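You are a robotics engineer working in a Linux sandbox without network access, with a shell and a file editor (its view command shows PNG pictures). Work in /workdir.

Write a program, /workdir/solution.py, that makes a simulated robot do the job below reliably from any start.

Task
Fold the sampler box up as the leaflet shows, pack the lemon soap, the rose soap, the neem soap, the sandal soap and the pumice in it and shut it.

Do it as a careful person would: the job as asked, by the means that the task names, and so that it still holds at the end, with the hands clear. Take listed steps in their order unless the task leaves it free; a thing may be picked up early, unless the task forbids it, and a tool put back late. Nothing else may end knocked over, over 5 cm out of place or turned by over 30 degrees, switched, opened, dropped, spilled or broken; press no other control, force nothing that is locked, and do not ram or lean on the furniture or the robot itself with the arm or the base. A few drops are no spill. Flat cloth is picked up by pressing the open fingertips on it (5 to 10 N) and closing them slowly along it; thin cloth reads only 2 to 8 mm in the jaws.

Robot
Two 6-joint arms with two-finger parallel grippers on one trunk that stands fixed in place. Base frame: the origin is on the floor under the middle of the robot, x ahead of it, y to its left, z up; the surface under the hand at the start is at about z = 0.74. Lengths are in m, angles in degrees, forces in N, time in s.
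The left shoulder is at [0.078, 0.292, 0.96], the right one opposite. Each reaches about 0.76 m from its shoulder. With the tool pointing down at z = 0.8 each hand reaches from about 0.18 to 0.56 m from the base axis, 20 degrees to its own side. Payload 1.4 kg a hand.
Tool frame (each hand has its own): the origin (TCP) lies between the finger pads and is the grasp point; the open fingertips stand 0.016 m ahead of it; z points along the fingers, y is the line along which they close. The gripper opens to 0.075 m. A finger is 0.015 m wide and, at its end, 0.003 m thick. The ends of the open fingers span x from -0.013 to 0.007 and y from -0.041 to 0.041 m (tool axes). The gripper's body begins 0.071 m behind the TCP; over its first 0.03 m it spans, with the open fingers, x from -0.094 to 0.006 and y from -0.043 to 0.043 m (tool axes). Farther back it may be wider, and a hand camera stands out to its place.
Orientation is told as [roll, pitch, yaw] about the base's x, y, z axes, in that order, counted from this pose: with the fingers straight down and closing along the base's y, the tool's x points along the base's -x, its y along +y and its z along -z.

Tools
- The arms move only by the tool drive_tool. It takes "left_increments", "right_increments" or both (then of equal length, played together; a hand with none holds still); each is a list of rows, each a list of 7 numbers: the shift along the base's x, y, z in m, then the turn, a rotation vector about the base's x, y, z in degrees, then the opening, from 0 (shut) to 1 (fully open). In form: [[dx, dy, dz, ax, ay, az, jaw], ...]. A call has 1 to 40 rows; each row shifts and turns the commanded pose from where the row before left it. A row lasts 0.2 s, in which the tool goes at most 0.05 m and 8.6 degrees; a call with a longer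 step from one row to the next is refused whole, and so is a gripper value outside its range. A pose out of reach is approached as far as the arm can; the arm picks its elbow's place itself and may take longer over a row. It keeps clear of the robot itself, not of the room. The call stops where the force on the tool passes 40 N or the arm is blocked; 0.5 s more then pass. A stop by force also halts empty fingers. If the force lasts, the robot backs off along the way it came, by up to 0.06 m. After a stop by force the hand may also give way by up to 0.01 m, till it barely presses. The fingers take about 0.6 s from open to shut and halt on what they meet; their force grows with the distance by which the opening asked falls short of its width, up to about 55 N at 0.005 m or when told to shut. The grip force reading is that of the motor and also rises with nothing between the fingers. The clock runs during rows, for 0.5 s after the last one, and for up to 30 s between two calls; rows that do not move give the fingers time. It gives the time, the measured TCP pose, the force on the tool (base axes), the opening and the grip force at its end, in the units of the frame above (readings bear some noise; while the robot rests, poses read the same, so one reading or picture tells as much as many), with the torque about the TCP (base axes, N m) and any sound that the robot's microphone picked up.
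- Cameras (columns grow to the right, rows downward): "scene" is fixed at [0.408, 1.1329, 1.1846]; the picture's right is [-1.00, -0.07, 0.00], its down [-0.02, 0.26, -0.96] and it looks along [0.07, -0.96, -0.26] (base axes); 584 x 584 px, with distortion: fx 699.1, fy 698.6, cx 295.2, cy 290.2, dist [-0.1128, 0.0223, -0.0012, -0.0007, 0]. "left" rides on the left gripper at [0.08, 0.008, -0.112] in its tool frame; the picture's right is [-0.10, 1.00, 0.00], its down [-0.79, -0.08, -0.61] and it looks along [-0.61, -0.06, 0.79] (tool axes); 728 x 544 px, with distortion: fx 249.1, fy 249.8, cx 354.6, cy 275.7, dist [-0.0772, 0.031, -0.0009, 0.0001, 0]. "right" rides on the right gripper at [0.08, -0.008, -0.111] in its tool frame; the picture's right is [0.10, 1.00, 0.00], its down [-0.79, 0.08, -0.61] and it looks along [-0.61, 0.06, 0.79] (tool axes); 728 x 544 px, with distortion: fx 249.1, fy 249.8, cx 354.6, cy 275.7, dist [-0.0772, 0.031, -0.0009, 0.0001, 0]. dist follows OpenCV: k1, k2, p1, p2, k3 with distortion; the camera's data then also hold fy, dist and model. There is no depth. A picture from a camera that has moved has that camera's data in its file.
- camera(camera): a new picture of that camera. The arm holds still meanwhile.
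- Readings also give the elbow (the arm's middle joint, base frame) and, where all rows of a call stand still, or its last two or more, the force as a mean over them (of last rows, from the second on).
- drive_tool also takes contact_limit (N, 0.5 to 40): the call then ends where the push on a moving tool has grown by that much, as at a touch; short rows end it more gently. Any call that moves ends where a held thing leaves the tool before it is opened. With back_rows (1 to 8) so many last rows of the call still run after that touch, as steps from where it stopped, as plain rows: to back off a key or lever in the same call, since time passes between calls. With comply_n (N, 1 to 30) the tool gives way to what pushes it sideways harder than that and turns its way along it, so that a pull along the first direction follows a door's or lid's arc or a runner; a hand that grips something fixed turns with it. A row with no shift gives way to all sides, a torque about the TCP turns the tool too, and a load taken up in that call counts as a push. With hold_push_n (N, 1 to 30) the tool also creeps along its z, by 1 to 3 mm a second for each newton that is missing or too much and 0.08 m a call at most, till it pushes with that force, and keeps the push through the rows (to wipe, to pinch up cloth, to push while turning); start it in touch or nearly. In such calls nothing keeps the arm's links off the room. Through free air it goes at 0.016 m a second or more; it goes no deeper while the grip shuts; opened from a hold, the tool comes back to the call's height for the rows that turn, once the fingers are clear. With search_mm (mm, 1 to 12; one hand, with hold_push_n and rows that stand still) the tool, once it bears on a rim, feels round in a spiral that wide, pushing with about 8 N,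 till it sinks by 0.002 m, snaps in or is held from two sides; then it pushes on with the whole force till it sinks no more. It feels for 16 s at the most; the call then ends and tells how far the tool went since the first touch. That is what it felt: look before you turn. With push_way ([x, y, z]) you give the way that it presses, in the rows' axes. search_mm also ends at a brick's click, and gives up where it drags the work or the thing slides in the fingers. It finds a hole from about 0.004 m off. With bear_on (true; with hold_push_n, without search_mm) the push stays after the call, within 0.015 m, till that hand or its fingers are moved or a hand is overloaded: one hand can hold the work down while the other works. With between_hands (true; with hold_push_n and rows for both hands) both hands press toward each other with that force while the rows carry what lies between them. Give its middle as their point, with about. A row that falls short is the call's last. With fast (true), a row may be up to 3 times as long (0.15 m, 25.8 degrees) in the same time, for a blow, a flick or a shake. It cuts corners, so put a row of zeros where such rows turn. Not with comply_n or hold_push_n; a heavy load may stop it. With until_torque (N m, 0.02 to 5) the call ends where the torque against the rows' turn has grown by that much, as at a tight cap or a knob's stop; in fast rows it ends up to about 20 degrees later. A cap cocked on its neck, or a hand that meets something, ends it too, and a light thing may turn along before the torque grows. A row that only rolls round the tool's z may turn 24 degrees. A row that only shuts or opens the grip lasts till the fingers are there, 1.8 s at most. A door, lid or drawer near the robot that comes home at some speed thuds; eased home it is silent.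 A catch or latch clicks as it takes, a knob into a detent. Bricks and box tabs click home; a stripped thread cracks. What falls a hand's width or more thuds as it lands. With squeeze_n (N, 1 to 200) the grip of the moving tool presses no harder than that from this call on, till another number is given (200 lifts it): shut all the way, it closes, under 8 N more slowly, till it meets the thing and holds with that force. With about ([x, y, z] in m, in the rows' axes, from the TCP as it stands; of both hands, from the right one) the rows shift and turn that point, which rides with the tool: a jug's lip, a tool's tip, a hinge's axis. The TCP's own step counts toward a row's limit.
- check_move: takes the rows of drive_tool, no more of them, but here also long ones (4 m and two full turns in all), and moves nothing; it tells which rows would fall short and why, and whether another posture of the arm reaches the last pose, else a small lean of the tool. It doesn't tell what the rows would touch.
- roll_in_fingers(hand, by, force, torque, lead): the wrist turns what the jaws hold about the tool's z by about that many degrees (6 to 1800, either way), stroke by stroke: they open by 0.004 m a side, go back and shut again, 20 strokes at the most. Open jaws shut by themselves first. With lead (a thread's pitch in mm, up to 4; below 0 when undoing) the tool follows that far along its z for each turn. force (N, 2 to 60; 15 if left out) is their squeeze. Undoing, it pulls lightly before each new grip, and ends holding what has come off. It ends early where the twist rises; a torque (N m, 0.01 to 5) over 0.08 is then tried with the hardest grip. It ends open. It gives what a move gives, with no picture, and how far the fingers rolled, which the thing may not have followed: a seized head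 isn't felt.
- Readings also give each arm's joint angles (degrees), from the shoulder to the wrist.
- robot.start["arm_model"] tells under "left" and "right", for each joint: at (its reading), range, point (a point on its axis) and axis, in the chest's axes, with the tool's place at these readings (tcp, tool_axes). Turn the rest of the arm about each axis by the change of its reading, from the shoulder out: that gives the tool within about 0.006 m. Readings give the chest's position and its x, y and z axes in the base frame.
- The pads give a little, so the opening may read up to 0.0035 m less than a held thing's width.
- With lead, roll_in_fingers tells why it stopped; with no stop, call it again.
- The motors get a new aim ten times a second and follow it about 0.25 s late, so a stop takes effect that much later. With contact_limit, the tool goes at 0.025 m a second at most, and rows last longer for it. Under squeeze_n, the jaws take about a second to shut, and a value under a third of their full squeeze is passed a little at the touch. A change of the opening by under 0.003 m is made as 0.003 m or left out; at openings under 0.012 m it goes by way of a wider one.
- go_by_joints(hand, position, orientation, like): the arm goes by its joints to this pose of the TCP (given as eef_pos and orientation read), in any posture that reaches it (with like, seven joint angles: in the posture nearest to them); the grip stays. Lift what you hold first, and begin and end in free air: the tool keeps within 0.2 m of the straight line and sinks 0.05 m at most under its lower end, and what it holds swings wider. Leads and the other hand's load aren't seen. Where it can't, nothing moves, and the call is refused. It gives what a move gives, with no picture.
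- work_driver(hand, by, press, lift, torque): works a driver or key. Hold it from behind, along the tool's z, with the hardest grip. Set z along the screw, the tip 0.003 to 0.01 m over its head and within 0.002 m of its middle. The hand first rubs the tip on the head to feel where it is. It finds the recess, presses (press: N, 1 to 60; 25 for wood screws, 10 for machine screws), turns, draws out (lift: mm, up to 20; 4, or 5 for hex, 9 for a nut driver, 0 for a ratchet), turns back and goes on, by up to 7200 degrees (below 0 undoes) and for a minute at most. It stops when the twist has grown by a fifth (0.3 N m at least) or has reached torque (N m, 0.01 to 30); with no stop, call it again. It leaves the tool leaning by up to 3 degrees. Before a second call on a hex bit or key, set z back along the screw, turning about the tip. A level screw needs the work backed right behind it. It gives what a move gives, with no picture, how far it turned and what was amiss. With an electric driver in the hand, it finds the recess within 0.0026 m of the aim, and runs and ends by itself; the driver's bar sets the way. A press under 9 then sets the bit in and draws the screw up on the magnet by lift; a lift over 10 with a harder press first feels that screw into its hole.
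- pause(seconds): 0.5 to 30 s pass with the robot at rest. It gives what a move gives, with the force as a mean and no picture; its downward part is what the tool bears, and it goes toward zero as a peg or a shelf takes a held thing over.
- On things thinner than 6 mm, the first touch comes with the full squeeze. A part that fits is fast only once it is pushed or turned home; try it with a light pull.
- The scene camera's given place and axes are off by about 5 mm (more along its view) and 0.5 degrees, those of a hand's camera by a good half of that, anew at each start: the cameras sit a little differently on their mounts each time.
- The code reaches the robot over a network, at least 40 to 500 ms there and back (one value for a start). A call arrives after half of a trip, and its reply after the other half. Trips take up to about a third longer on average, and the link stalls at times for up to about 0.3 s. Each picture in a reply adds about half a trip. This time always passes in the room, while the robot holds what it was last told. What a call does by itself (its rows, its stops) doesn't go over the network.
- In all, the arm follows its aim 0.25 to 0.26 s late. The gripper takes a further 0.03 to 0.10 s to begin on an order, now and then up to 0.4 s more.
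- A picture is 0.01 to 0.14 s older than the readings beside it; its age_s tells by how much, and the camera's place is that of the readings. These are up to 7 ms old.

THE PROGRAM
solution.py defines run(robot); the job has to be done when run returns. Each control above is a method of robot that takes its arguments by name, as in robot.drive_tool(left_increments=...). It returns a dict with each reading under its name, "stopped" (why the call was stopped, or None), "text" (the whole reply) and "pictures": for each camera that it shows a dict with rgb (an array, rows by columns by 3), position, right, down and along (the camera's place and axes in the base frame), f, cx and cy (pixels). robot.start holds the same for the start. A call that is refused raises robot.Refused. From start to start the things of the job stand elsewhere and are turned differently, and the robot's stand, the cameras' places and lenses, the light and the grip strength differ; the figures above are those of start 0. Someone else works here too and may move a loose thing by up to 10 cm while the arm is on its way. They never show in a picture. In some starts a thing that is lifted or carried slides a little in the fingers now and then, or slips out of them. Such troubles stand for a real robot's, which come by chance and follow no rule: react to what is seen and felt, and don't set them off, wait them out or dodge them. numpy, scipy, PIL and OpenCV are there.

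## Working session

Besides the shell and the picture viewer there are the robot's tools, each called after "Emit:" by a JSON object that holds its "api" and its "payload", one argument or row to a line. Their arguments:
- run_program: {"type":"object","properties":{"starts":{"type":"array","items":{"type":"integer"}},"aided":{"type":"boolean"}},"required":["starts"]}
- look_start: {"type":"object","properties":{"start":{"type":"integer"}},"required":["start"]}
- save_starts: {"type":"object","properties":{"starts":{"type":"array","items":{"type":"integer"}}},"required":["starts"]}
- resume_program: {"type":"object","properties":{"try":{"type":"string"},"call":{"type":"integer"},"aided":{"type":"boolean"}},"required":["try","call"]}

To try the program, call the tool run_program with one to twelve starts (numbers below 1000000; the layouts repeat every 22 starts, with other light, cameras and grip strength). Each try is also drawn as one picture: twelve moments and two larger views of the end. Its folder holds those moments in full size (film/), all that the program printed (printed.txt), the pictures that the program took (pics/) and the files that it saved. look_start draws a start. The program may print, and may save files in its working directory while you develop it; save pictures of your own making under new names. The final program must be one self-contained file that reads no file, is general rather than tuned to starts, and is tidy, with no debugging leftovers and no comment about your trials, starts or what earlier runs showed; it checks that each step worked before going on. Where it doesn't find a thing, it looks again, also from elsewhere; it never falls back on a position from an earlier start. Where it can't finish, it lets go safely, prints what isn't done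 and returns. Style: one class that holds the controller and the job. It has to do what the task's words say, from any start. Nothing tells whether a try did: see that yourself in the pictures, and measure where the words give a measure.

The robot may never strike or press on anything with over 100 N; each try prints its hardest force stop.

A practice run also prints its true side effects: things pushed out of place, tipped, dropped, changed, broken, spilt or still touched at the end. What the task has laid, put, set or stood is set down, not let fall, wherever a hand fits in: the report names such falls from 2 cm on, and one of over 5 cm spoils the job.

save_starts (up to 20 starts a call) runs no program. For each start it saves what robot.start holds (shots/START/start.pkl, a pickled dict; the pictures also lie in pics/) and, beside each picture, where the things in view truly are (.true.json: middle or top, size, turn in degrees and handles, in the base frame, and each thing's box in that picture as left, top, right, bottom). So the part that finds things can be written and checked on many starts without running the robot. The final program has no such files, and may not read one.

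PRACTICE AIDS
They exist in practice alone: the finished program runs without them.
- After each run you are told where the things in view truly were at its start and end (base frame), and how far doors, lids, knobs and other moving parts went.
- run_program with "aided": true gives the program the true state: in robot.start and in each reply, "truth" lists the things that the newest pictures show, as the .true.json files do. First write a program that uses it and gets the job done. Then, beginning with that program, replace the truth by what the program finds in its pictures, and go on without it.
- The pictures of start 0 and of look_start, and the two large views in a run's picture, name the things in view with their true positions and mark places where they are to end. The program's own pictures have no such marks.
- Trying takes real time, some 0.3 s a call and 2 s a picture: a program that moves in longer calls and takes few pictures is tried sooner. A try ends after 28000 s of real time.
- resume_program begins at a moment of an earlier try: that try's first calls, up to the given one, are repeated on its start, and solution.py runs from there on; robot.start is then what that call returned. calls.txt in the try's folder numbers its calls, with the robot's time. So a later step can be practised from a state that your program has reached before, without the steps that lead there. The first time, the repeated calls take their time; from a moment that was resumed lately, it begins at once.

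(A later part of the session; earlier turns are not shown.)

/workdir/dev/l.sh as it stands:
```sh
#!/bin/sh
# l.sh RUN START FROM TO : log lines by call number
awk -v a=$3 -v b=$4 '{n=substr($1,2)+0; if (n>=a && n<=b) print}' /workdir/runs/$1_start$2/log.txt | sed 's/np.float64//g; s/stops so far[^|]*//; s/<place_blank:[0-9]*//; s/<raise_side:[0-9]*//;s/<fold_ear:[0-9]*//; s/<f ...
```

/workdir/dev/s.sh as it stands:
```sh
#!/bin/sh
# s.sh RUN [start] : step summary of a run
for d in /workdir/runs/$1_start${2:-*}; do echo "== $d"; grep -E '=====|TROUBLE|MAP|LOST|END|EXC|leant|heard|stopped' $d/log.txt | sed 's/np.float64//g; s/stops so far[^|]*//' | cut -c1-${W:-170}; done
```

Emit:
{"api": "run_program", "payload": {
  "starts": [13,11,3,14],
  "aided": true
}}

```text
start 13: the program ran to its end; ended at 798 s after 324 calls; force stops 0; side effects: none; picture: runs/088_start13/film.png
truly, at the start (base frame, m): sampler box middle [0.439, 0.144, 0.741], turned -85.0 degrees; lemon soap middle [0.32, 0.323, 0.749], turned 29.0 degrees; sampler box inside top [0.441, 0.145, 0.743], turned -85.0 degrees; rose soap middle [0.293, -0.192, 0.749], turned 52.0 degrees; neem soap middle [0.453, 0.348, 0.749], turned -125.0 degrees; sandal soap middle [0.485, -0.145, 0.749], turned 99.0 degrees; pumice middle [0.592, 0.326, 0.749], turned -49.0 degrees; sampler box right front ear middle [0.358, 0.031, 0.741], turned to -0.0 degrees (shut 90.0, open 0.0); sampler box inner wall middle [0.295, 0.132, 0.741], turned to 0.0 degrees (shut 90.0, open 0.0); sampler box wall top middle [0.322, 0.135, 0.741], turned to -0.0 degrees (shut 90.0, open 0.0); sampler box right side middle [0.448, 0.039, 0.741], turned to -0.0 degrees (shut 90.0, open 0.0);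 sampler box front wall middle [0.35, 0.137, 0.741], turned to -0.0 degrees (shut 90.0, open 0.0); sampler box right back ear middle [0.536, 0.046, 0.741], turned to 0.0 degrees (shut 90.0, open 0.0); sampler box left front ear middle [0.34, 0.243, 0.741], turned to -0.0 degrees (shut 90.0, open 0.0); sampler box back wall middle [0.528, 0.152, 0.741], turned to -0.0 degrees (shut 90.0, open 0.0); sampler box left side middle [0.43, 0.25, 0.741], turned to -0.0 degrees (shut 90.0, open 0.0)
truly, at the end (base frame, m): sampler box middle [0.389, 0.058, 0.742], turned -95.0 degrees; lemon soap middle [0.32, 0.323, 0.749], turned 29.0 degrees; sampler box inside top [0.39, 0.058, 0.743], turned -95.0 degrees; rose soap middle [0.293, -0.192, 0.749], turned 52.0 degrees; neem soap middle [0.453, 0.348, 0.749], turned -125.0 degrees; sandal soap middle [0.485, -0.145, 0.749], turned 99.0 degrees; pumice middle [0.592, 0.326, 0.749], turned -49.0 degrees; red tray middle [0.352, -0.38, 0.754], turned -90.0 degrees; sampler box left side middle [0.396, 0.139, 0.766], turned to 90.1 degrees (shut 90.0, open 0.0); sampler box right side middle [0.381, -0.023, 0.766], turned to 90.1 degrees (shut 90.0, open 0.0); bristle head middle [0.515, -0.325, 0.758], turned -90.0 degrees; sampler box wall top middle [0.327, 0.064, 0.791], turned to 79.8 degrees (shut 90.0, open 0.0); sampler box front wall middle [0.324, 0.064, 0.766], turned to 89.5 degrees (shut 90.0, open 0.0); sampler box inner wall middle [0.331, 0.063, 0.768], turned to 99.3 degrees (shut 90.0, open 0.0); sampler box left back ear middle [0.454, 0.106, 0.766], turned to 90.4 degrees (shut 90.0, open 0.0); sampler box right back ear middle [0.445, -0.001, 0.766], turned to 89.1 degrees (shut 90.0, open 0.0)
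truly, parts that move: sampler box right front ear turns from 90 (shut) to 0 (open) degrees: -0 at the start, -45.2 to 152.2 on the way, 89.6 at the end; sampler box inner wall turns from 90 (shut) to 0 (open) degrees: 0 at the start, 0 to 110.6 on the way, 99.3 at the end; sampler box wall top turns from 90 (shut) to 0 (open) degrees: -0 at the start, -0 to 97.5 on the way, 79.8 at the end; sampler box right side turns from 90 (shut) to 0 (open) degrees: -0 at the start, -0 to 150.9 on the way, 90.1 at the end; sampler box front wall turns from 90 (shut) to 0 (open) degrees: -0 at the start, -0 to 90.4 on the way, 89.5 at the end; sampler box right back ear turns from 90 (shut) to 0 (open) degrees: 0 at the start, -45.2 to 153 on the way, 89.1 at the end; sampler box left front ear turns from 90 (shut) to 0 (open) degrees: -0 at the start, -56.2 to 149.1 on the way, 89.6 at the end; sampler box back wall turns from 90 (shut) to 0 (open) degrees: -0 at the start, -0.7 to 77.8 on the way, 31.9 at the end
Trouble while trying to fold the lid: a fold does not stay
Trouble while trying to fold the lid: a hand could not reach its place
Not done: I could not fold the lid, nor what comes after that.

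start 11: the program ran to its end; ended at 660 s after 318 calls; force stops 0; side effects: none; picture: runs/088_start11/film.png
truly, at the start (base frame, m): sampler box middle [0.367, -0.115, 0.741], turned 95.0 degrees; lemon soap middle [0.282, 0.071, 0.749], turned -44.0 degrees; sampler box inside top [0.366, -0.115, 0.743], turned 95.0 degrees; rose soap middle [0.293, -0.31, 0.749], turned 9.0 degrees; neem soap middle [0.266, 0.172, 0.749], turned 139.0 degrees; sandal soap middle [0.22, -0.306, 0.749], turned 170.0 degrees; pumice middle [0.379, 0.141, 0.749], turned -151.0 degrees; sampler box right back ear middle [0.269, -0.017, 0.741], turned to 0.0 degrees (shut 90.0, open 0.0); sampler box right side middle [0.358, -0.009, 0.741], turned to -0.0 degrees (shut 90.0, open 0.0); sampler box right lid wing middle [0.183, -0.036, 0.741], turned to 0.0 degrees (shut 90.0, open 0.0); sampler box left back ear middle [0.288, -0.228, 0.741], turned to 0.0 degrees (shut 90.0, open 0.0); sampler box back wall middle [0.278, -0.123, 0.741], turned to -0.0 degrees (shut 90.0, open 0.0); sampler box left side middle [0.377, -0.221, 0.741], turned to -0.0 degrees (shut 90.0, open 0.0); sampler box left lid wing middle [0.2, -0.226, 0.741], turned to 0.0 degrees (shut 90.0, open 0.0); sampler box right front ear middle [0.448, -0.001, 0.741], turned to -0.0 degrees (shut 90.0, open 0.0); sampler box lid middle [0.195, -0.131, 0.741], turned to -0.0 degrees (shut 90.0, open 0.0)
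truly, at the end (base frame, m): sampler box middle [0.376, -0.063, 0.742], turned -91.0 degrees; lemon soap middle [0.346, 0.209, 0.749], turned -1.0 degrees; sampler box inside top [0.378, -0.063, 0.743], turned -91.0 degrees; rose soap middle [0.298, -0.378, 0.749], turned 5.0 degrees; neem soap middle [0.266, 0.172, 0.749], turned 139.0 degrees; sandal soap middle [0.37, -0.364, 0.749], turned 180.0 degrees; pumice middle [0.435, 0.177, 0.749], turned 179.0 degrees; red tray middle [0.302, -0.53, 0.754], turned -90.0 degrees; sampler box right side middle [0.375, -0.144, 0.766], turned to 91.9 degrees (shut 90.0, open 0.0); bristle head middle [0.465, -0.475, 0.758], turned -90.0 degrees; sampler box right front ear middle [0.313, -0.114, 0.765], turned to 88.2 degrees (shut 90.0, open 0.0); sampler box left side middle [0.377, 0.018, 0.766], turned to 90.6 degrees (shut 90.0, open 0.0); sampler box left front ear middle [0.315, -0.01, 0.766], turned to 88.9 degrees (shut 90.0, open 0.0); drain grid middle [0.535, -0.395, 0.748], turned -90.0 degrees; sampler box right back ear middle [0.438, -0.117, 0.765], turned to 85.8 degrees (shut 90.0, open 0.0); sampler box inner wall middle [0.237, -0.061, 0.772], turned to 0.0 degrees (shut 90.0, open 0.0)
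truly, parts that move: sampler box right back ear turns from 90 (shut) to 0 (open) degrees: 0 at the start, -58.7 to 153.9 on the way, 85.8 at the end; sampler box right side turns from 90 (shut) to 0 (open) degrees: -0 at the start, -0 to 154.9 on the way, 91.9 at the end; sampler box right lid wing turns from 90 (shut) to 0 (open) degrees: 0 at the start, 0 to 0.2 on the way, 0.2 at the end; sampler box left back ear turns from 90 (shut) to 0 (open) degrees: 0 at the start, -55.1 to 152.4 on the way, 89.9 at the end; sampler box back wall turns from 90 (shut) to 0 (open) degrees: -0 at the start, -0.7 to 0.5 on the way, -0 at the end; sampler box left side turns from 90 (shut) to 0 (open) degrees: -0 at the start, -0 to 153.8 on the way, 90.6 at the end; sampler box left lid wing turns from 90 (shut) to 0 (open) degrees: 0 at the start, 0 to 0.2 on the way, 0.2 at the end; sampler box right front ear turns from 90 (shut) to 0 (open) degrees: -0 at the start, -59.5 to 156 on the way, 88.2 at the end
Trouble while trying to lock the front wall: a hand could not reach its place
Trouble while trying to lock the front wall: a hand could not reach its place
Not done: I could not lock the front wall, nor what comes after that.

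start 3: the program ran to its end; ended at 605 s after 286 calls; force stops 0; side effects: none; picture: runs/088_start3/film.png
truly, at the start (base frame, m): sampler box middle [0.401, -0.044, 0.741], turned -90.0 degrees; lemon soap middle [0.463, 0.152, 0.749], turned -16.0 degrees; sampler box inside top [0.403, -0.044, 0.743], turned -90.0 degrees; rose soap middle [0.42, -0.282, 0.749], turned 156.0 degrees; neem soap middle [0.366, 0.163, 0.749], turned -94.0 degrees; sandal soap middle [0.687, -0.238, 0.749], turned 126.0 degrees; pumice middle [0.628, 0.173, 0.749], turned -98.0 degrees; sampler box right front ear middle [0.311, -0.151, 0.741], turned to -0.0 degrees (shut 90.0, open 0.0); sampler box front wall middle [0.312, -0.045, 0.741], turned to -0.0 degrees (shut 90.0, open 0.0); sampler box wall top middle [0.284, -0.045, 0.741], turned to -0.0 degrees (shut 90.0, open 0.0); sampler box inner wall middle [0.257, -0.045, 0.741], turned to -0.0 degrees (shut 90.0, open 0.0); sampler box right side middle [0.402, -0.15, 0.741], turned to -0.0 degrees (shut 90.0, open 0.0); sampler box left front ear middle [0.31, 0.061, 0.741], turned to -0.0 degrees (shut 90.0, open 0.0); sampler box right back ear middle [0.49, -0.15, 0.741], turned to 0.0 degrees (shut 90.0, open 0.0); sampler box left side middle [0.401, 0.062, 0.741], turned to -0.0 degrees (shut 90.0, open 0.0); sampler box back wall middle [0.49, -0.044, 0.741], turned to -0.0 degrees (shut 90.0, open 0.0)
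truly, at the end (base frame, m): sampler box middle [0.305, -0.067, 0.742], turned -78.0 degrees; sampler box inside top [0.307, -0.067, 0.743], turned -78.0 degrees; rose soap middle [0.42, -0.282, 0.749], turned 156.0 degrees; neem soap middle [0.366, 0.163, 0.749], turned -94.0 degrees; sandal soap middle [0.687, -0.238, 0.749], turned 126.0 degrees; pumice middle [0.628, 0.173, 0.749], turned -98.0 degrees; sampler box left side middle [0.288, 0.012, 0.766], turned to 90.0 degrees (shut 90.0, open 0.0); red tray middle [0.402, -0.53, 0.754], turned -90.0 degrees; sampler box left lid wing middle [0.437, 0.059, 0.788], turned to -0.9 degrees (shut 90.0, open 0.0); sampler box right side middle [0.322, -0.147, 0.766], turned to 90.2 degrees (shut 90.0, open 0.0); sampler box left back ear middle [0.353, -0.002, 0.766], turned to 90.4 degrees (shut 90.0, open 0.0); sampler box right back ear middle [0.381, -0.106, 0.766], turned to 80.1 degrees (shut 90.0, open 0.0); sampler box wall top middle [0.245, -0.08, 0.791], turned to 80.6 degrees (shut 90.0, open 0.0); sampler box front wall middle [0.242, -0.081, 0.766], turned to 89.5 degrees (shut 90.0, open 0.0); sampler box inner wall middle [0.249, -0.08, 0.767], turned to 98.4 degrees (shut 90.0, open 0.0); sampler box lid middle [0.455, -0.035, 0.786], turned to 48.3 degrees (shut 90.0, open 0.0)
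truly, parts that move: sampler box right front ear turns from 90 (shut) to 0 (open) degrees: -0 at the start, -58.3 to 148.3 on the way, 89.6 at the end; sampler box front wall turns from 90 (shut) to 0 (open) degrees: -0 at the start, -0.1 to 90.4 on the way, 89.5 at the end; sampler box wall top turns from 90 (shut) to 0 (open) degrees: -0 at the start, -0.8 to 97.8 on the way, 80.6 at the end; sampler box inner wall turns from 90 (shut) to 0 (open) degrees: -0 at the start, -0.5 to 110.8 on the way, 98.4 at the end; sampler box right side turns from 90 (shut) to 0 (open) degrees: -0 at the start, -0 to 154.6 on the way, 90.2 at the end; sampler box left front ear turns from 90 (shut) to 0 (open) degrees: -0 at the start, -48.5 to 150.5 on the way, 89.6 at the end; sampler box right back ear turns from 90 (shut) to 0 (open) degrees: 0 at the start, -58.3 to 153.4 on the way, 80.1 at the end; sampler box left side turns from 90 (shut) to 0 (open) degrees: -0 at the start, -0 to 151.8 on the way, 90 at the end
Trouble while trying to fold the lid: the box is not to be seen
Trouble while trying to fold the lid: the box is not to be seen
Not done: I could not fold the lid, nor what comes after that.

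start 14: the program ran to its end; ended at 670 s after 315 calls; force stops 0; side effects: none; picture: runs/088_start14/film.png
truly, at the start (base frame, m): sampler box middle [0.453, -0.155, 0.741], turned -100.0 degrees; lemon soap middle [0.709, 0.011, 0.749], turned 147.0 degrees; sampler box inside top [0.454, -0.155, 0.743], turned -100.0 degrees; rose soap middle [0.427, -0.352, 0.749], turned 37.0 degrees; neem soap middle [0.569, 0.017, 0.749], turned -59.0 degrees; sandal soap middle [0.524, -0.386, 0.749], turned 147.0 degrees; pumice middle [0.384, 0.109, 0.749], turned 50.0 degrees; sampler box left front ear middle [0.382, -0.035, 0.741], turned to -0.0 degrees (shut 90.0, open 0.0); sampler box right front ear middle [0.345, -0.244, 0.741], turned to -0.0 degrees (shut 90.0, open 0.0); sampler box left side middle [0.471, -0.05, 0.741], turned to -0.0 degrees (shut 90.0, open 0.0); sampler box inner wall middle [0.31, -0.13, 0.741], turned to -0.0 degrees (shut 90.0, open 0.0); sampler box wall top middle [0.337, -0.135, 0.741], turned to -0.0 degrees (shut 90.0, open 0.0); sampler box front wall middle [0.365, -0.139, 0.741], turned to -0.0 degrees (shut 90.0, open 0.0); sampler box right side middle [0.435, -0.259, 0.741], turned to -0.0 degrees (shut 90.0, open 0.0); sampler box left back ear middle [0.558, -0.065, 0.741], turned to 0.0 degrees (shut 90.0, open 0.0); sampler box right back ear middle [0.522, -0.274, 0.741], turned to 0.0 degrees (shut 90.0, open 0.0)
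truly, at the end (base frame, m): sampler box middle [0.354, -0.107, 0.741], turned -80.0 degrees; lemon soap middle [0.709, 0.011, 0.749], turned 147.0 degrees; sampler box inside top [0.355, -0.107, 0.743], turned -80.0 degrees; rose soap middle [0.427, -0.352, 0.749], turned 37.0 degrees; neem soap middle [0.451, 0.155, 0.749], turned 0.0 degrees; sandal soap middle [0.524, -0.386, 0.749], turned 147.0 degrees; pumice middle [0.384, 0.109, 0.749], turned 50.0 degrees; sampler box right side middle [0.368, -0.187, 0.766], turned to 91.4 degrees (shut 90.0, open 0.0); sampler box left side middle [0.339, -0.027, 0.766], turned to 90.0 degrees (shut 90.0, open 0.0); sampler box left lid wing middle [0.467, 0.01, 0.829], turned to 0.4 degrees (shut 90.0, open 0.0); sampler box wall top middle [0.293, -0.118, 0.791], turned to 84.8 degrees (shut 90.0, open 0.0); red tray middle [0.402, -0.58, 0.754], turned -90.0 degrees; sampler box front wall middle [0.29, -0.119, 0.766], turned to 89.4 degrees (shut 90.0, open 0.0); sampler box inner wall middle [0.297, -0.118, 0.767], turned to 94.3 degrees (shut 90.0, open 0.0); sampler box left back ear middle [0.405, -0.043, 0.766], turned to 89.3 degrees (shut 90.0, open 0.0); sampler box right back ear middle [0.423, -0.149, 0.765], turned to 90.4 degrees (shut 90.0, open 0.0)
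truly, parts that move: sampler box left front ear turns from 90 (shut) to 0 (open) degrees: -0 at the start, -46.4 to 148.8 on the way, 89.6 at the end; sampler box right front ear turns from 90 (shut) to 0 (open) degrees: -0 at the start, -64.1 to 152.2 on the way, 89.6 at the end; sampler box left side turns from 90 (shut) to 0 (open) degrees: -0 at the start, -0 to 151.3 on the way, 90 at the end; sampler box inner wall turns from 90 (shut) to 0 (open) degrees: -0 at the start, -2.4 to 110.5 on the way, 94.3 at the end; sampler box wall top turns from 90 (shut) to 0 (open) degrees: -0 at the start, -2.9 to 97.8 on the way, 84.8 at the end; sampler box front wall turns from 90 (shut) to 0 (open) degrees: -0 at the start, -0.1 to 90.5 on the way, 89.4 at the end; sampler box right side turns from 90 (shut) to 0 (open) degrees: -0 at the start, -0 to 156.3 on the way, 91.4 at the end; sampler box left back ear turns from 90 (shut) to 0 (open) degrees: 0 at the start, -46.3 to 153.6 on the way, 89.3 at the end
Trouble while trying to fold the lid: a hand could not reach its place
Trouble while trying to fold the lid: a fold does not stay
Not done: I could not fold the lid, nor what comes after that.
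```

```bash
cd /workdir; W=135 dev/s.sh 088
```

```text
== /workdir/runs/088_start11
#0 t0 ===== find the box [367,-115,-175 e+33,+115,+175.0]
#27 t35 MAP near 167 left 261 y -55.0 [358, 378, 376] ['lemon soap', 'rose soap', 'sandal soap', 'pumice'] 5
#27 t35 ===== make room [367,-115,-175 e+4,+9,+0.8]
#39 t57 ===== make room [367,-115,-175 e+4,+9,+0.8]
#51 t77 ===== make room [367,-115,-175 e+3,+9,+0.7]
#57 t87 ===== make room [367,-115,-175 e+3,+9,+0.8]
#68 t104 ===== make room [367,-115,-175 e+3,+9,+0.8]
#80 t122 ===== fold the left side up [367,-115,-175 e+3,+9,+0.8]
#152 t289 ===== fold the right side up [352,-70,-5 e+1,+7,+0.8] sl90 fl-26 bl-26
#174 t352 ===== fold a left ear in [352,-70,-5 e+3,+8,+0.4] sl90 fl-26 bl-26 sr92 fr-32 br-31
#195 t397 ===== fold a right ear in [352,-70,-5 e+3,+7,+0.5] sl90 fl-26 bl90 sr92 fr-31 br-31
#214 t438 ===== fold a left ear in [352,-70,-5 e+2,+8,+0.6] sl90 fl-26 bl90 sr91 fr-31 br91
#235 t482 ===== fold a right ear in [352,-70,-5 e+2,+8,+0.7] sl91 fl90 bl90 sr91 fr-31 br91
#254 t527 ===== fold a right ear in [359,-85,1 e+1,+9,+0.6] sl91 fl90 bl90 sr92 fr62 br91
#280 t580 ===== crease the front wall [356,-65,-1 e+1,+8,+1.0] sl91 fl90 bl90 sr90 fr89 br91
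#292 t609 ===== lock the front wall [376,-64,-1 e+3,+10,+1.1] F22 sl91 fl89 bl90 sr91(95) fr88 br91
#300 t624 TROUBLE RuntimeError('a hand could not reach its place')
#305 t634 ===== lock the front wall [376,-63,-1 e+2,+9,+0.9] F22 sl91 fl89 bl90 sr91(94) fr88 br90
#312 t646 TROUBLE RuntimeError('a hand could not reach its place')
#318 t659 END [376,-63,-1 e+1,+9,+0.9] F22~ sl91 fl89 bl90~ sr92 fr88 br86(91)
== /workdir/runs/088_start13
#0 t0 ===== find the box [439,144,5 e-39,-144,-5.0]
#27 t44 MAP near 205 left 396 y 45.0 [358, 398, 378] [] 5
#27 t44 ===== fold the left side up [439,144,5 e-6,-6,-0.5]
#59 t145 ===== fold the right side up [376,54,-1 e-5,-7,-0.2] sl91 fl-29 bl-29
#88 t232 ===== fold a left ear in [362,54,0 e-4,-8,-0.2] sl90 fl-29 bl-29 sr89 fr-22 br-22
#106 t278 ===== fold a right ear in [363,54,0 e-5,-8,-0.6] sl90 fl-29 bl91 sr89 fr-22 br-22
#124 t323 ===== fold a left ear in [363,54,0 e-6,-8,-0.5] sl90 fl-29 bl91 sr90 fr-22 br90
#143 t370 ===== fold a left ear in [371,67,-6 e-6,-9,+0.2] sl91 fl59 bl91 sr90 fr-22 br90
#169 t433 ===== fold a right ear in [364,58,0 e-6,-8,-0.5] sl91 fl87 bl91 sr89 fr-22 br89
#189 t481 ===== crease the front wall [364,57,0 e-6,-7,-0.4] sl91 fl87 bl91 sr90 fr89 br89
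#203 t518 ===== lock the front wall [404,55,0 e-5,-10,-0.3] F21 sl90 fl86 bl91 sr90 fr88 br89
#229 t578 lock_front:27 r@-61,-36,15 w9.2 F-2,-0,7 [405,56,1] F90 T80 I100 sl90 fl90 bl91 sr90 fr90 br89 !heard: click, click
#234 t589 ===== fold the lid [406,56,1 e-5,-9,-0.9]
#291 t723 TROUBLE RuntimeError('a fold does not stay')
#307 t757 ===== fold the lid [359,61,-11 e-4,-9,-0.2] B38~ L21~ P0~ wl84~
#317 t778 TROUBLE RuntimeError('a hand could not reach its place')
#324 t798 END [389,58,-5 e-4,-9,-0.5] B32~ L19~ wl85~
== /workdir/runs/088_start14
#0 t0 ===== find the box [453,-155,-10 e-53,+155,+10.0]
#27 t34 MAP near 253 left 189 y -95.0 [(360.3804057167791), 398, 378] ['neem soap'] 5
#27 t34 ===== make room [453,-155,-10 e-8,-5,+0.3]
#39 t55 ===== fold the left side up [453,-155,-10 e-8,-4,+0.2]
#81 t157 ===== fold the right side up [378,-91,2 e-5,-4,-0.3] sl89 fl-22 bl-22
#110 t233 ===== fold a left ear in [368,-93,1 e-6,-4,+0.0] sl89 fl-22 bl-22 sr92 fr-35 br-32
#128 t271 ===== fold a right ear in [368,-93,1 e-6,-4,-0.3] sl90 fl-22 bl90 sr92 fr-35 br-32
#146 t310 ===== fold a left ear in [368,-93,1 e-6,-5,-0.2] sl89 fl-22 bl90 sr91 fr-35 br91
#164 t348 ===== fold a right ear in [368,-92,1 e-6,-5,-0.5] sl90 fl87 bl90 sr91 fr-35 br91
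#182 t388 ===== crease the front wall [371,-94,1 e-6,-4,+0.1] sl90 fl87 bl90 sr92 fr90 br91
#194 t418 ===== lock the front wall [400,-89,0 e-4,-3,+0.4] F17 sl90 fl86 bl89 sr90 fr89 br91
#222 t472 lock_front:27 l@-61,34,16 w12.8 F-1,-0,-0 [406,-90,-1] F89 T85 I94 sl90 fl90 bl89 sr90 fr90 br91 !heard: click, click
#227 t482 ===== fold the lid [407,-90,-1 e-4,-3,-0.2]
#237 t502 TROUBLE RuntimeError('a hand could not reach its place')
#242 t512 ===== fold the lid [366,-91,1 e-5,-3,+0.0] B-0
#298 t634 TROUBLE RuntimeError('a fold does not stay')
#315 t670 END [354,-107,10 e-1,-3,+0.4] B44~(26?) L13~(49) P-1~(-15?) wr89~(79)
== /workdir/runs/088_start3
#0 t0 ===== find the box [401,-44,0 e-1,+44,+0.0]
#27 t34 MAP near 258 left 239 y -55.0 [(365.4564778874393), 398, 378] [] 5
#27 t34 ===== fold the left side up [401,-44,0 e-5,-7,+0.3]
#59 t119 ===== fold the right side up [387,-47,0 e-6,-7,+0.2] sl90 fl-24 bl-24
#88 t194 ===== fold a left ear in [371,-50,0 e-4,-5,+0.5] sl90 fl-24 bl-24 sr91 fr-30 br-30
#115 t248 ===== fold a right ear in [372,-50,0 e-5,-6,+0.0] sl90 fl-24 bl91 sr91 fr-30 br-30
#134 t290 ===== fold a left ear in [372,-50,0 e-5,-5,+0.3] sl90 fl-24 bl91 sr90 fr-30 br89
#152 t329 ===== fold a left ear in [382,-35,-5 e-5,-6,-0.3] sl90 fl56 bl91 sr90 fr-30 br89
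#181 t385 ===== fold a right ear in [373,-44,0 e-5,-6,-0.1] sl89 fl87(91) bl91 sr89 fr-30 br89
#200 t428 ===== crease the front wall [374,-46,1 e-5,-4,-0.1] sl89 fl87 bl91 sr92 fr88 br89
#212 t459 ===== lock the front wall [406,-51,0 e-3,-3,-0.3] F10 sl89 fl86 bl91 sr90 fr87 br88
#238 t510 lock_front:27 l@-62,35,12 w9.2 F-1,-0,3 [404,-52,-1] F90 T81 I99 sl90 fl90 bl91 sr92 fr90 br79 !heard: click, click
#243 t520 ===== fold the lid [408,-51,-1 e-3,-4,+0.5]
#252 t537 approach:4<take_lid:14 LOOK left LOST 2/92 s1 0.2s [341,-44,0 t44 e+19,-11,+0.0]
#252 t537 TROUBLE RuntimeError('the box is not to be seen')
#257 t547 ===== fold the lid [357,-42,-1 e-4,-5,-0.8]
#277 t586 approach:4<fold_wing:4 LOOK right LOST 63/170 s6 1.2s [348,-56,2 t17 e+14,+1,-0.9] B4(59) L69(30)
#277 t586 TROUBLE RuntimeError('the box is not to be seen')
#286 t605 END [305,-67,12 e-5,-6,+0.6] B-0~ L48~
```

```bash
cd /workdir && W=260 X='park\|inspect:4\|hold' dev/l.sh 088 11 292 302; echo; W=175 X='park\|inspect:4\|hold' dev/l.sh 088 13 218 293
```

```text
#292 inspect:5<crease_front:10 LOOK left ok 261/305 s1 0.3s [376,-64,-1 e+3,+10,+1.1] F22 sl91 fl89 bl90 sr91(95) fr88 br91
#292 ===== lock the front wall [376,-64,-1 e+3,+10,+1.1] F22 sl91 fl89 bl90 sr91(95) fr88 br91
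#294 approach:2<grip_side:4 r@12,-81,83 w33.6 F1,0,-1 [376,-64,-1] F22 sl91 fl89 bl90 sr91 fr88 br91 
#295 approach:4<grip_side:4 LOOK right ok 184/200 s4 0.1s [376,-64,-1 e+3,+9,+1.0] F22 sl91 fl89 bl90 sr91(94) fr88 br91
#296 grip_side:5<lock_front:7 r@13,-81,22 w33.6 F-1,-0,1 [376,-64,-1] F22 sl91 fl89 bl90 sr91 fr88 br91 
#297 pinch:1<grip_side:6 r@13,-82,22 w2.1 F-0,-0,-0 [376,-63,-1] F22 sl91 fl89 bl90 sr91 fr88 br91 
#298 grip_side:10<lock_front:7 r@13,-81,22 w2.1 F-0,1,0 [376,-63,-1] F22 sl91 fl89 bl90 sr91 fr88 br91 
#299 lock_front:8 r@15,-82,19 w2.1 F-3,-2,10 [376,-63,-1] F22 sl91 fl89 bl90 sr91 fr88 br91 
#300 approach:2<roll_front:29 l@-168,52,112 w0.0 F0,-0,1 [376,-63,-1] F22 fl89 bl90 sr91 fr88 br91 !left hand out of reach, approached as far as the arm can: row 9 (row 9: the arm would meet the robot's body; short by 0.018 m and 1.0 degrees)
#300 TROUBLE RuntimeError('a hand could not reach its place')
#301 unpinch:3<let_go:10 l@-169,73,162 w12.0 F-0,-1,-0 [376,-63,-1] F22 sl91 fl89 bl90 sr91 fr88 br91 
#302 unpinch:3<let_go:10 r@25,-80,70 w25.1 F0,0,-1 [376,-63,-1] F22 fl89 bl90 sr91 fr88 br90 

#218 lock_front:14 r@-53,-34,16 w22.5 F0,0,7 [404,56,0] F89 T96 I63 sl90 fl90 bl91 sr90 fr90 
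#219 lock_front:14 r@-54,-35,17 w18.0 F-1,3,2 [404,56,0] F90 T79 I86 sl90 fl90 bl91 sr90 fr90 
#220 lock_front:14 r@-58,-36,16 w8.5 F-3,0,5 [405,56,1] F90 T70 I111 sl90 fl90 bl91 sr90 fr90 
#221 lock_front:17 r@-59,-36,15 w8.5 F-2,-2,12 [405,56,1] F90 T70 I110 sl90 fl90 bl91 sr90 fr90 
#222 unpinch:3<lock_front:20 l@29,84,77 w32.0 F1,0,-1 [405,56,1] F90 T70 I110 sl90 fl90 bl91 sr90 fr90 br89 
#223 approach:2<lock_front:22 l@-55,85,108 w0.0 F0,-1,-1 [405,56,1] F90 T70 I110 sl90 fl90 bl91 sr90 fr90 br89 
#224 approach:4<lock_front:22 LOOK left ok 120/132 s3 0.1s [405,56,1 e-4,-9,-0.7] F90 T70 I110 sl90 fl90 bl91 sr90 fr90 br89
#225 lock_front:23 l@-58,56,65 w0.0 F-1,1,0 [405,56,1] F90 T70 I110 sl90 fl90 bl91 sr90 fr90 br89 
#226 lock_front:26 l@-59,62,53 w0.0 F1,2,11 [405,56,0] F90 T70 I110 sl90 fl90 bl91 sr90 fr90 br89 
#227 lock_front:27 r@-61,-36,15 w8.5 F-3,-2,8 [405,56,0] F90 T70 I110 sl90 fl90 bl91 sr90 fr90 br89 
#228 lock_front:26 l@-59,63,52 w0.0 F2,1,16 [405,56,0] F90 T70 I110 sl90 fl90 bl91 sr90 fr90 br89 
#229 lock_front:27 r@-61,-36,15 w9.2 F-2,-0,7 [405,56,1] F90 T80 I100 sl90 fl90 bl91 sr90 fr90 br89 !heard: click, click
#230 lock_front:33 l@-53,93,124 w0.0 F0,0,-1 r@-61,-35,15 w8.5 F-0,-0,6 [406,56,1] 
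#231 lock_front:34 r@-59,-38,91 w29.5 F2,1,-0 [406,56,1] 
#234 inspect:5<lock_front:36 LOOK right ok 279/284 s6 0.1s [406,56,1 e-5,-9,-0.9]
#234 ===== fold the lid [406,56,1 e-5,-9,-0.9]
#236 approach:2<grip_side:4 l@2,81,87 w34.3 F-1,1,-1 [406,56,1] 
#237 approach:4<grip_side:4 LOOK left ok 213/233 s2 0.1s [406,56,1 e-5,-9,-0.8]
#238 grip_side:5<take_lid:5 l@3,82,27 w34.3 F-0,-0,1 [406,56,1] 
#239 pinch:1<grip_side:6 l@3,83,25 w2.0 F-1,0,0 [405,56,0] 
#240 grip_side:10<take_lid:5 l@3,83,26 w2.0 F3,-1,2 [383,57,0] 
#241 take_lid:6 l@-36,87,68 w2.0 F1,-2,-1 [358,58,-1 t44] 
#242 approach:2<take_lid:14 r@107,-144,159 w60.0 F-4,-0,-0 [357,58,-1 t44] 
#243 approach:4<take_lid:14 LOOK right ok 261/267 s4 0.1s [357,58,-1 t44 e-2,-10,+0.7]
#244 take_lid:15 r@112,-56,157 w60.0 F-4,-1,0 [357,58,-1 t44] 
#245 take_lid:20 r@92,-56,173 w25.0 F3,-0,0 [359,58,0 t44] L5 P2 
#246 pinch:1<take_lid:21 r@78,-57,182 w2.0 F2,0,0 [357,58,-1 t44] L9 
#247 take_lid:22 r@29,-56,194 w2.0 F3,0,1 [355,58,-1 t44] L13 
#248 unpinch:3<take_lid:23 l@-56,89,121 w32.0 F-0,1,-1 [355,59,-1 t44] B36 L12 
#249 take_lid:24 l@-19,202,152 w45.0 F1,-0,0 [354,59,-1 t44] B36 L12 
#250 take_lid:25 r@67,-57,106 w2.0 F-1,-0,2 [368,59,-1 t1] B76 L14 
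#251 take_lid:26 r@38,-56,97 w2.0 F1,1,1 [368,58,0] B78 L44 
#252 take_lid:27 [369,58,0] B78 L44 
#253 take_lid:28 r@90,-56,98 w2.0 F-2,-0,-0 [376,59,-1] B58 L32 
#254 approach:2<fold_wing:4 l@94,150,107 w45.0 F0,-0,-0 [376,59,-1] B58 L32 
#255 approach:4<fold_wing:4 LOOK left ok 171/194 s4 0.1s [376,59,-1 e-6,-12,-0.5] B58 L32
#256 fold_wing:7<repeat:3 l@94,90,108 w45.0 F1,0,-1 [376,59,-1] B58 L32 
#257 pinch:1<fold_wing:8 l@93,90,108 w2.0 F-0,1,0 [377,59,-1] B58 L32 
#258 fold_wing:9<repeat:3 l@81,79,109 w2.0 F2,4,1 [375,56,1] B59 L32 wl102 
#259 fold_wing:10<repeat:3 [375,56,1] B59 L32 wl102 
#260 fold_wing:11<repeat:3 l@83,85,107 w2.0 F-1,1,0 [374,57,1] B58 L33 wl61 
#261 fold_wing:12<repeat:3 l@52,151,106 w30.0 F-3,-1,0 [374,58,0] B58 L32 wl58 
#262 approach:2<fold_wing:25 l@96,137,105 w55.0 F-2,-0,0 [374,58,0] B58 L32 wl58 
#263 approach:4<fold_wing:25 LOOK left ok 132/150 s2 0.1s [374,58,0 e-5,-9,-0.6] B58 L32 wl58(60?)
#264 fold_wing:28<repeat:3 l@96,103,103 w55.0 F-2,0,0 [374,58,0] B58 L32 wl58 
#265 fold_wing:29<repeat:3 l@87,49,104 w36.5 F-3,2,-1 [378,55,-1] B56 L33 wl136 
#266 fold_wing:31<repeat:3 l@90,51,103 w5.5 F-1,1,0 [374,55,0] B57 L33 wl172 
#267 fold_wing:32<repeat:3 [374,55,0] B57 L33 wl172 
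#268 fold_wing:33<repeat:3 l@90,65,104 w45.2 F-0,-1,-0 [376,57,-1] B57 L33 wl122 
#269 fold_wing:34<repeat:3 l@89,83,104 w50.3 F-2,-1,-0 [376,57,-1] B57 L33 wl102 
#270 fold_wing:35<repeat:3 l@91,142,107 w55.3 F-0,-0,-0 [376,57,-1] B57 L33 wl102 
#271 fold_wing:37<repeat:3 LOOK left ok 143/170 s1 0.1s [376,57,-1 e-6,-11,-0.5] B57 L33 wl102(101?)
#272 approach:2<fold_wing:25 l@98,137,107 w55.3 F-2,-0,1 [376,57,-1] B57 L33 wl102 
#273 approach:4<fold_wing:25 LOOK left ok 139/156 s1 0.1s [376,57,-1 e-6,-10,-0.5] B57 L33 wl102(101?)
#274 fold_wing:28<repeat:3 l@97,101,106 w55.3 F2,1,0 [376,57,-1] B57 L33 wl102 
#275 fold_wing:29<repeat:3 l@86,47,106 w36.0 F3,1,-1 [377,57,-1] B57 L33 wl142 
#276 fold_wing:31<repeat:3 l@88,47,105 w7.0 F3,0,2 [375,58,0] B58 L33 wl172 
#277 fold_wing:32<repeat:3 [375,58,0] B57 L33 wl172 
#278 fold_wing:33<repeat:3 l@86,64,104 w46.2 F-3,-1,0 [383,59,-2] B58 L33 wl116 
#279 fold_wing:34<repeat:3 l@85,82,104 w50.5 F-2,-1,0 [384,59,-2] B58 L33 wl88 
#280 fold_wing:35<repeat:3 l@92,142,105 w55.5 F-2,-0,-0 [383,58,-2] B58 L32 wl84 
#281 fold_wing:37<repeat:3 LOOK left ok 153/189 s3 0.1s [383,58,-2 e-7,-11,-0.1] B58 L32 wl84(101?)
#282 approach:2<fold_wing:25 l@97,138,105 w55.5 F-1,0,-0 [382,58,-2] B58 L32 wl84 
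#283 approach:4<fold_wing:25 LOOK left ok 163/177 s1 0.1s [382,58,-2 e-6,-11,-0.1] B58 L32 wl84(101?)
#284 fold_wing:28<repeat:3 l@96,101,104 w55.5 F1,1,0 [382,58,-2] B58 L32 wl84 
#285 fold_wing:29<repeat:3 l@87,47,104 w35.5 F0,0,-1 [382,58,-2] B58 L32 wl148 
#286 fold_wing:31<repeat:3 l@87,47,104 w7.0 F1,-0,1 [380,58,-1] B58 L32 wl172 
#287 fold_wing:32<repeat:3 [380,58,-1] B58 L32 wl172 
#288 fold_wing:33<repeat:3 l@82,63,103 w45.2 F-2,-1,-0 [385,60,-2] B58 L32 wl122 
#289 fold_wing:34<repeat:3 l@81,83,104 w48.5 F-3,-2,-1 [388,60,-2 t1] B58 L32 wl92 
#290 fold_wing:35<repeat:3 l@90,141,104 w54.5 F-2,-1,0 [383,59,-2] B58 L32 wl84 
#291 fold_wing:37<repeat:3 LOOK left ok 178/208 s0 0.1s [383,58,-2 e-7,-11,-0.4] B58 L32 wl84(101?)
#291 TROUBLE RuntimeError('a fold does not stay')
#292 unpinch:3<let_go:10 l@87,190,132 w66.5 F-3,-2,1 [383,58,-2] B58 L32 wl84 
#293 unpinch:3<let_go:10 r@96,-95,128 w25.0 F2,1,-1 [359,60,-11] B45 L23 wl84 
```

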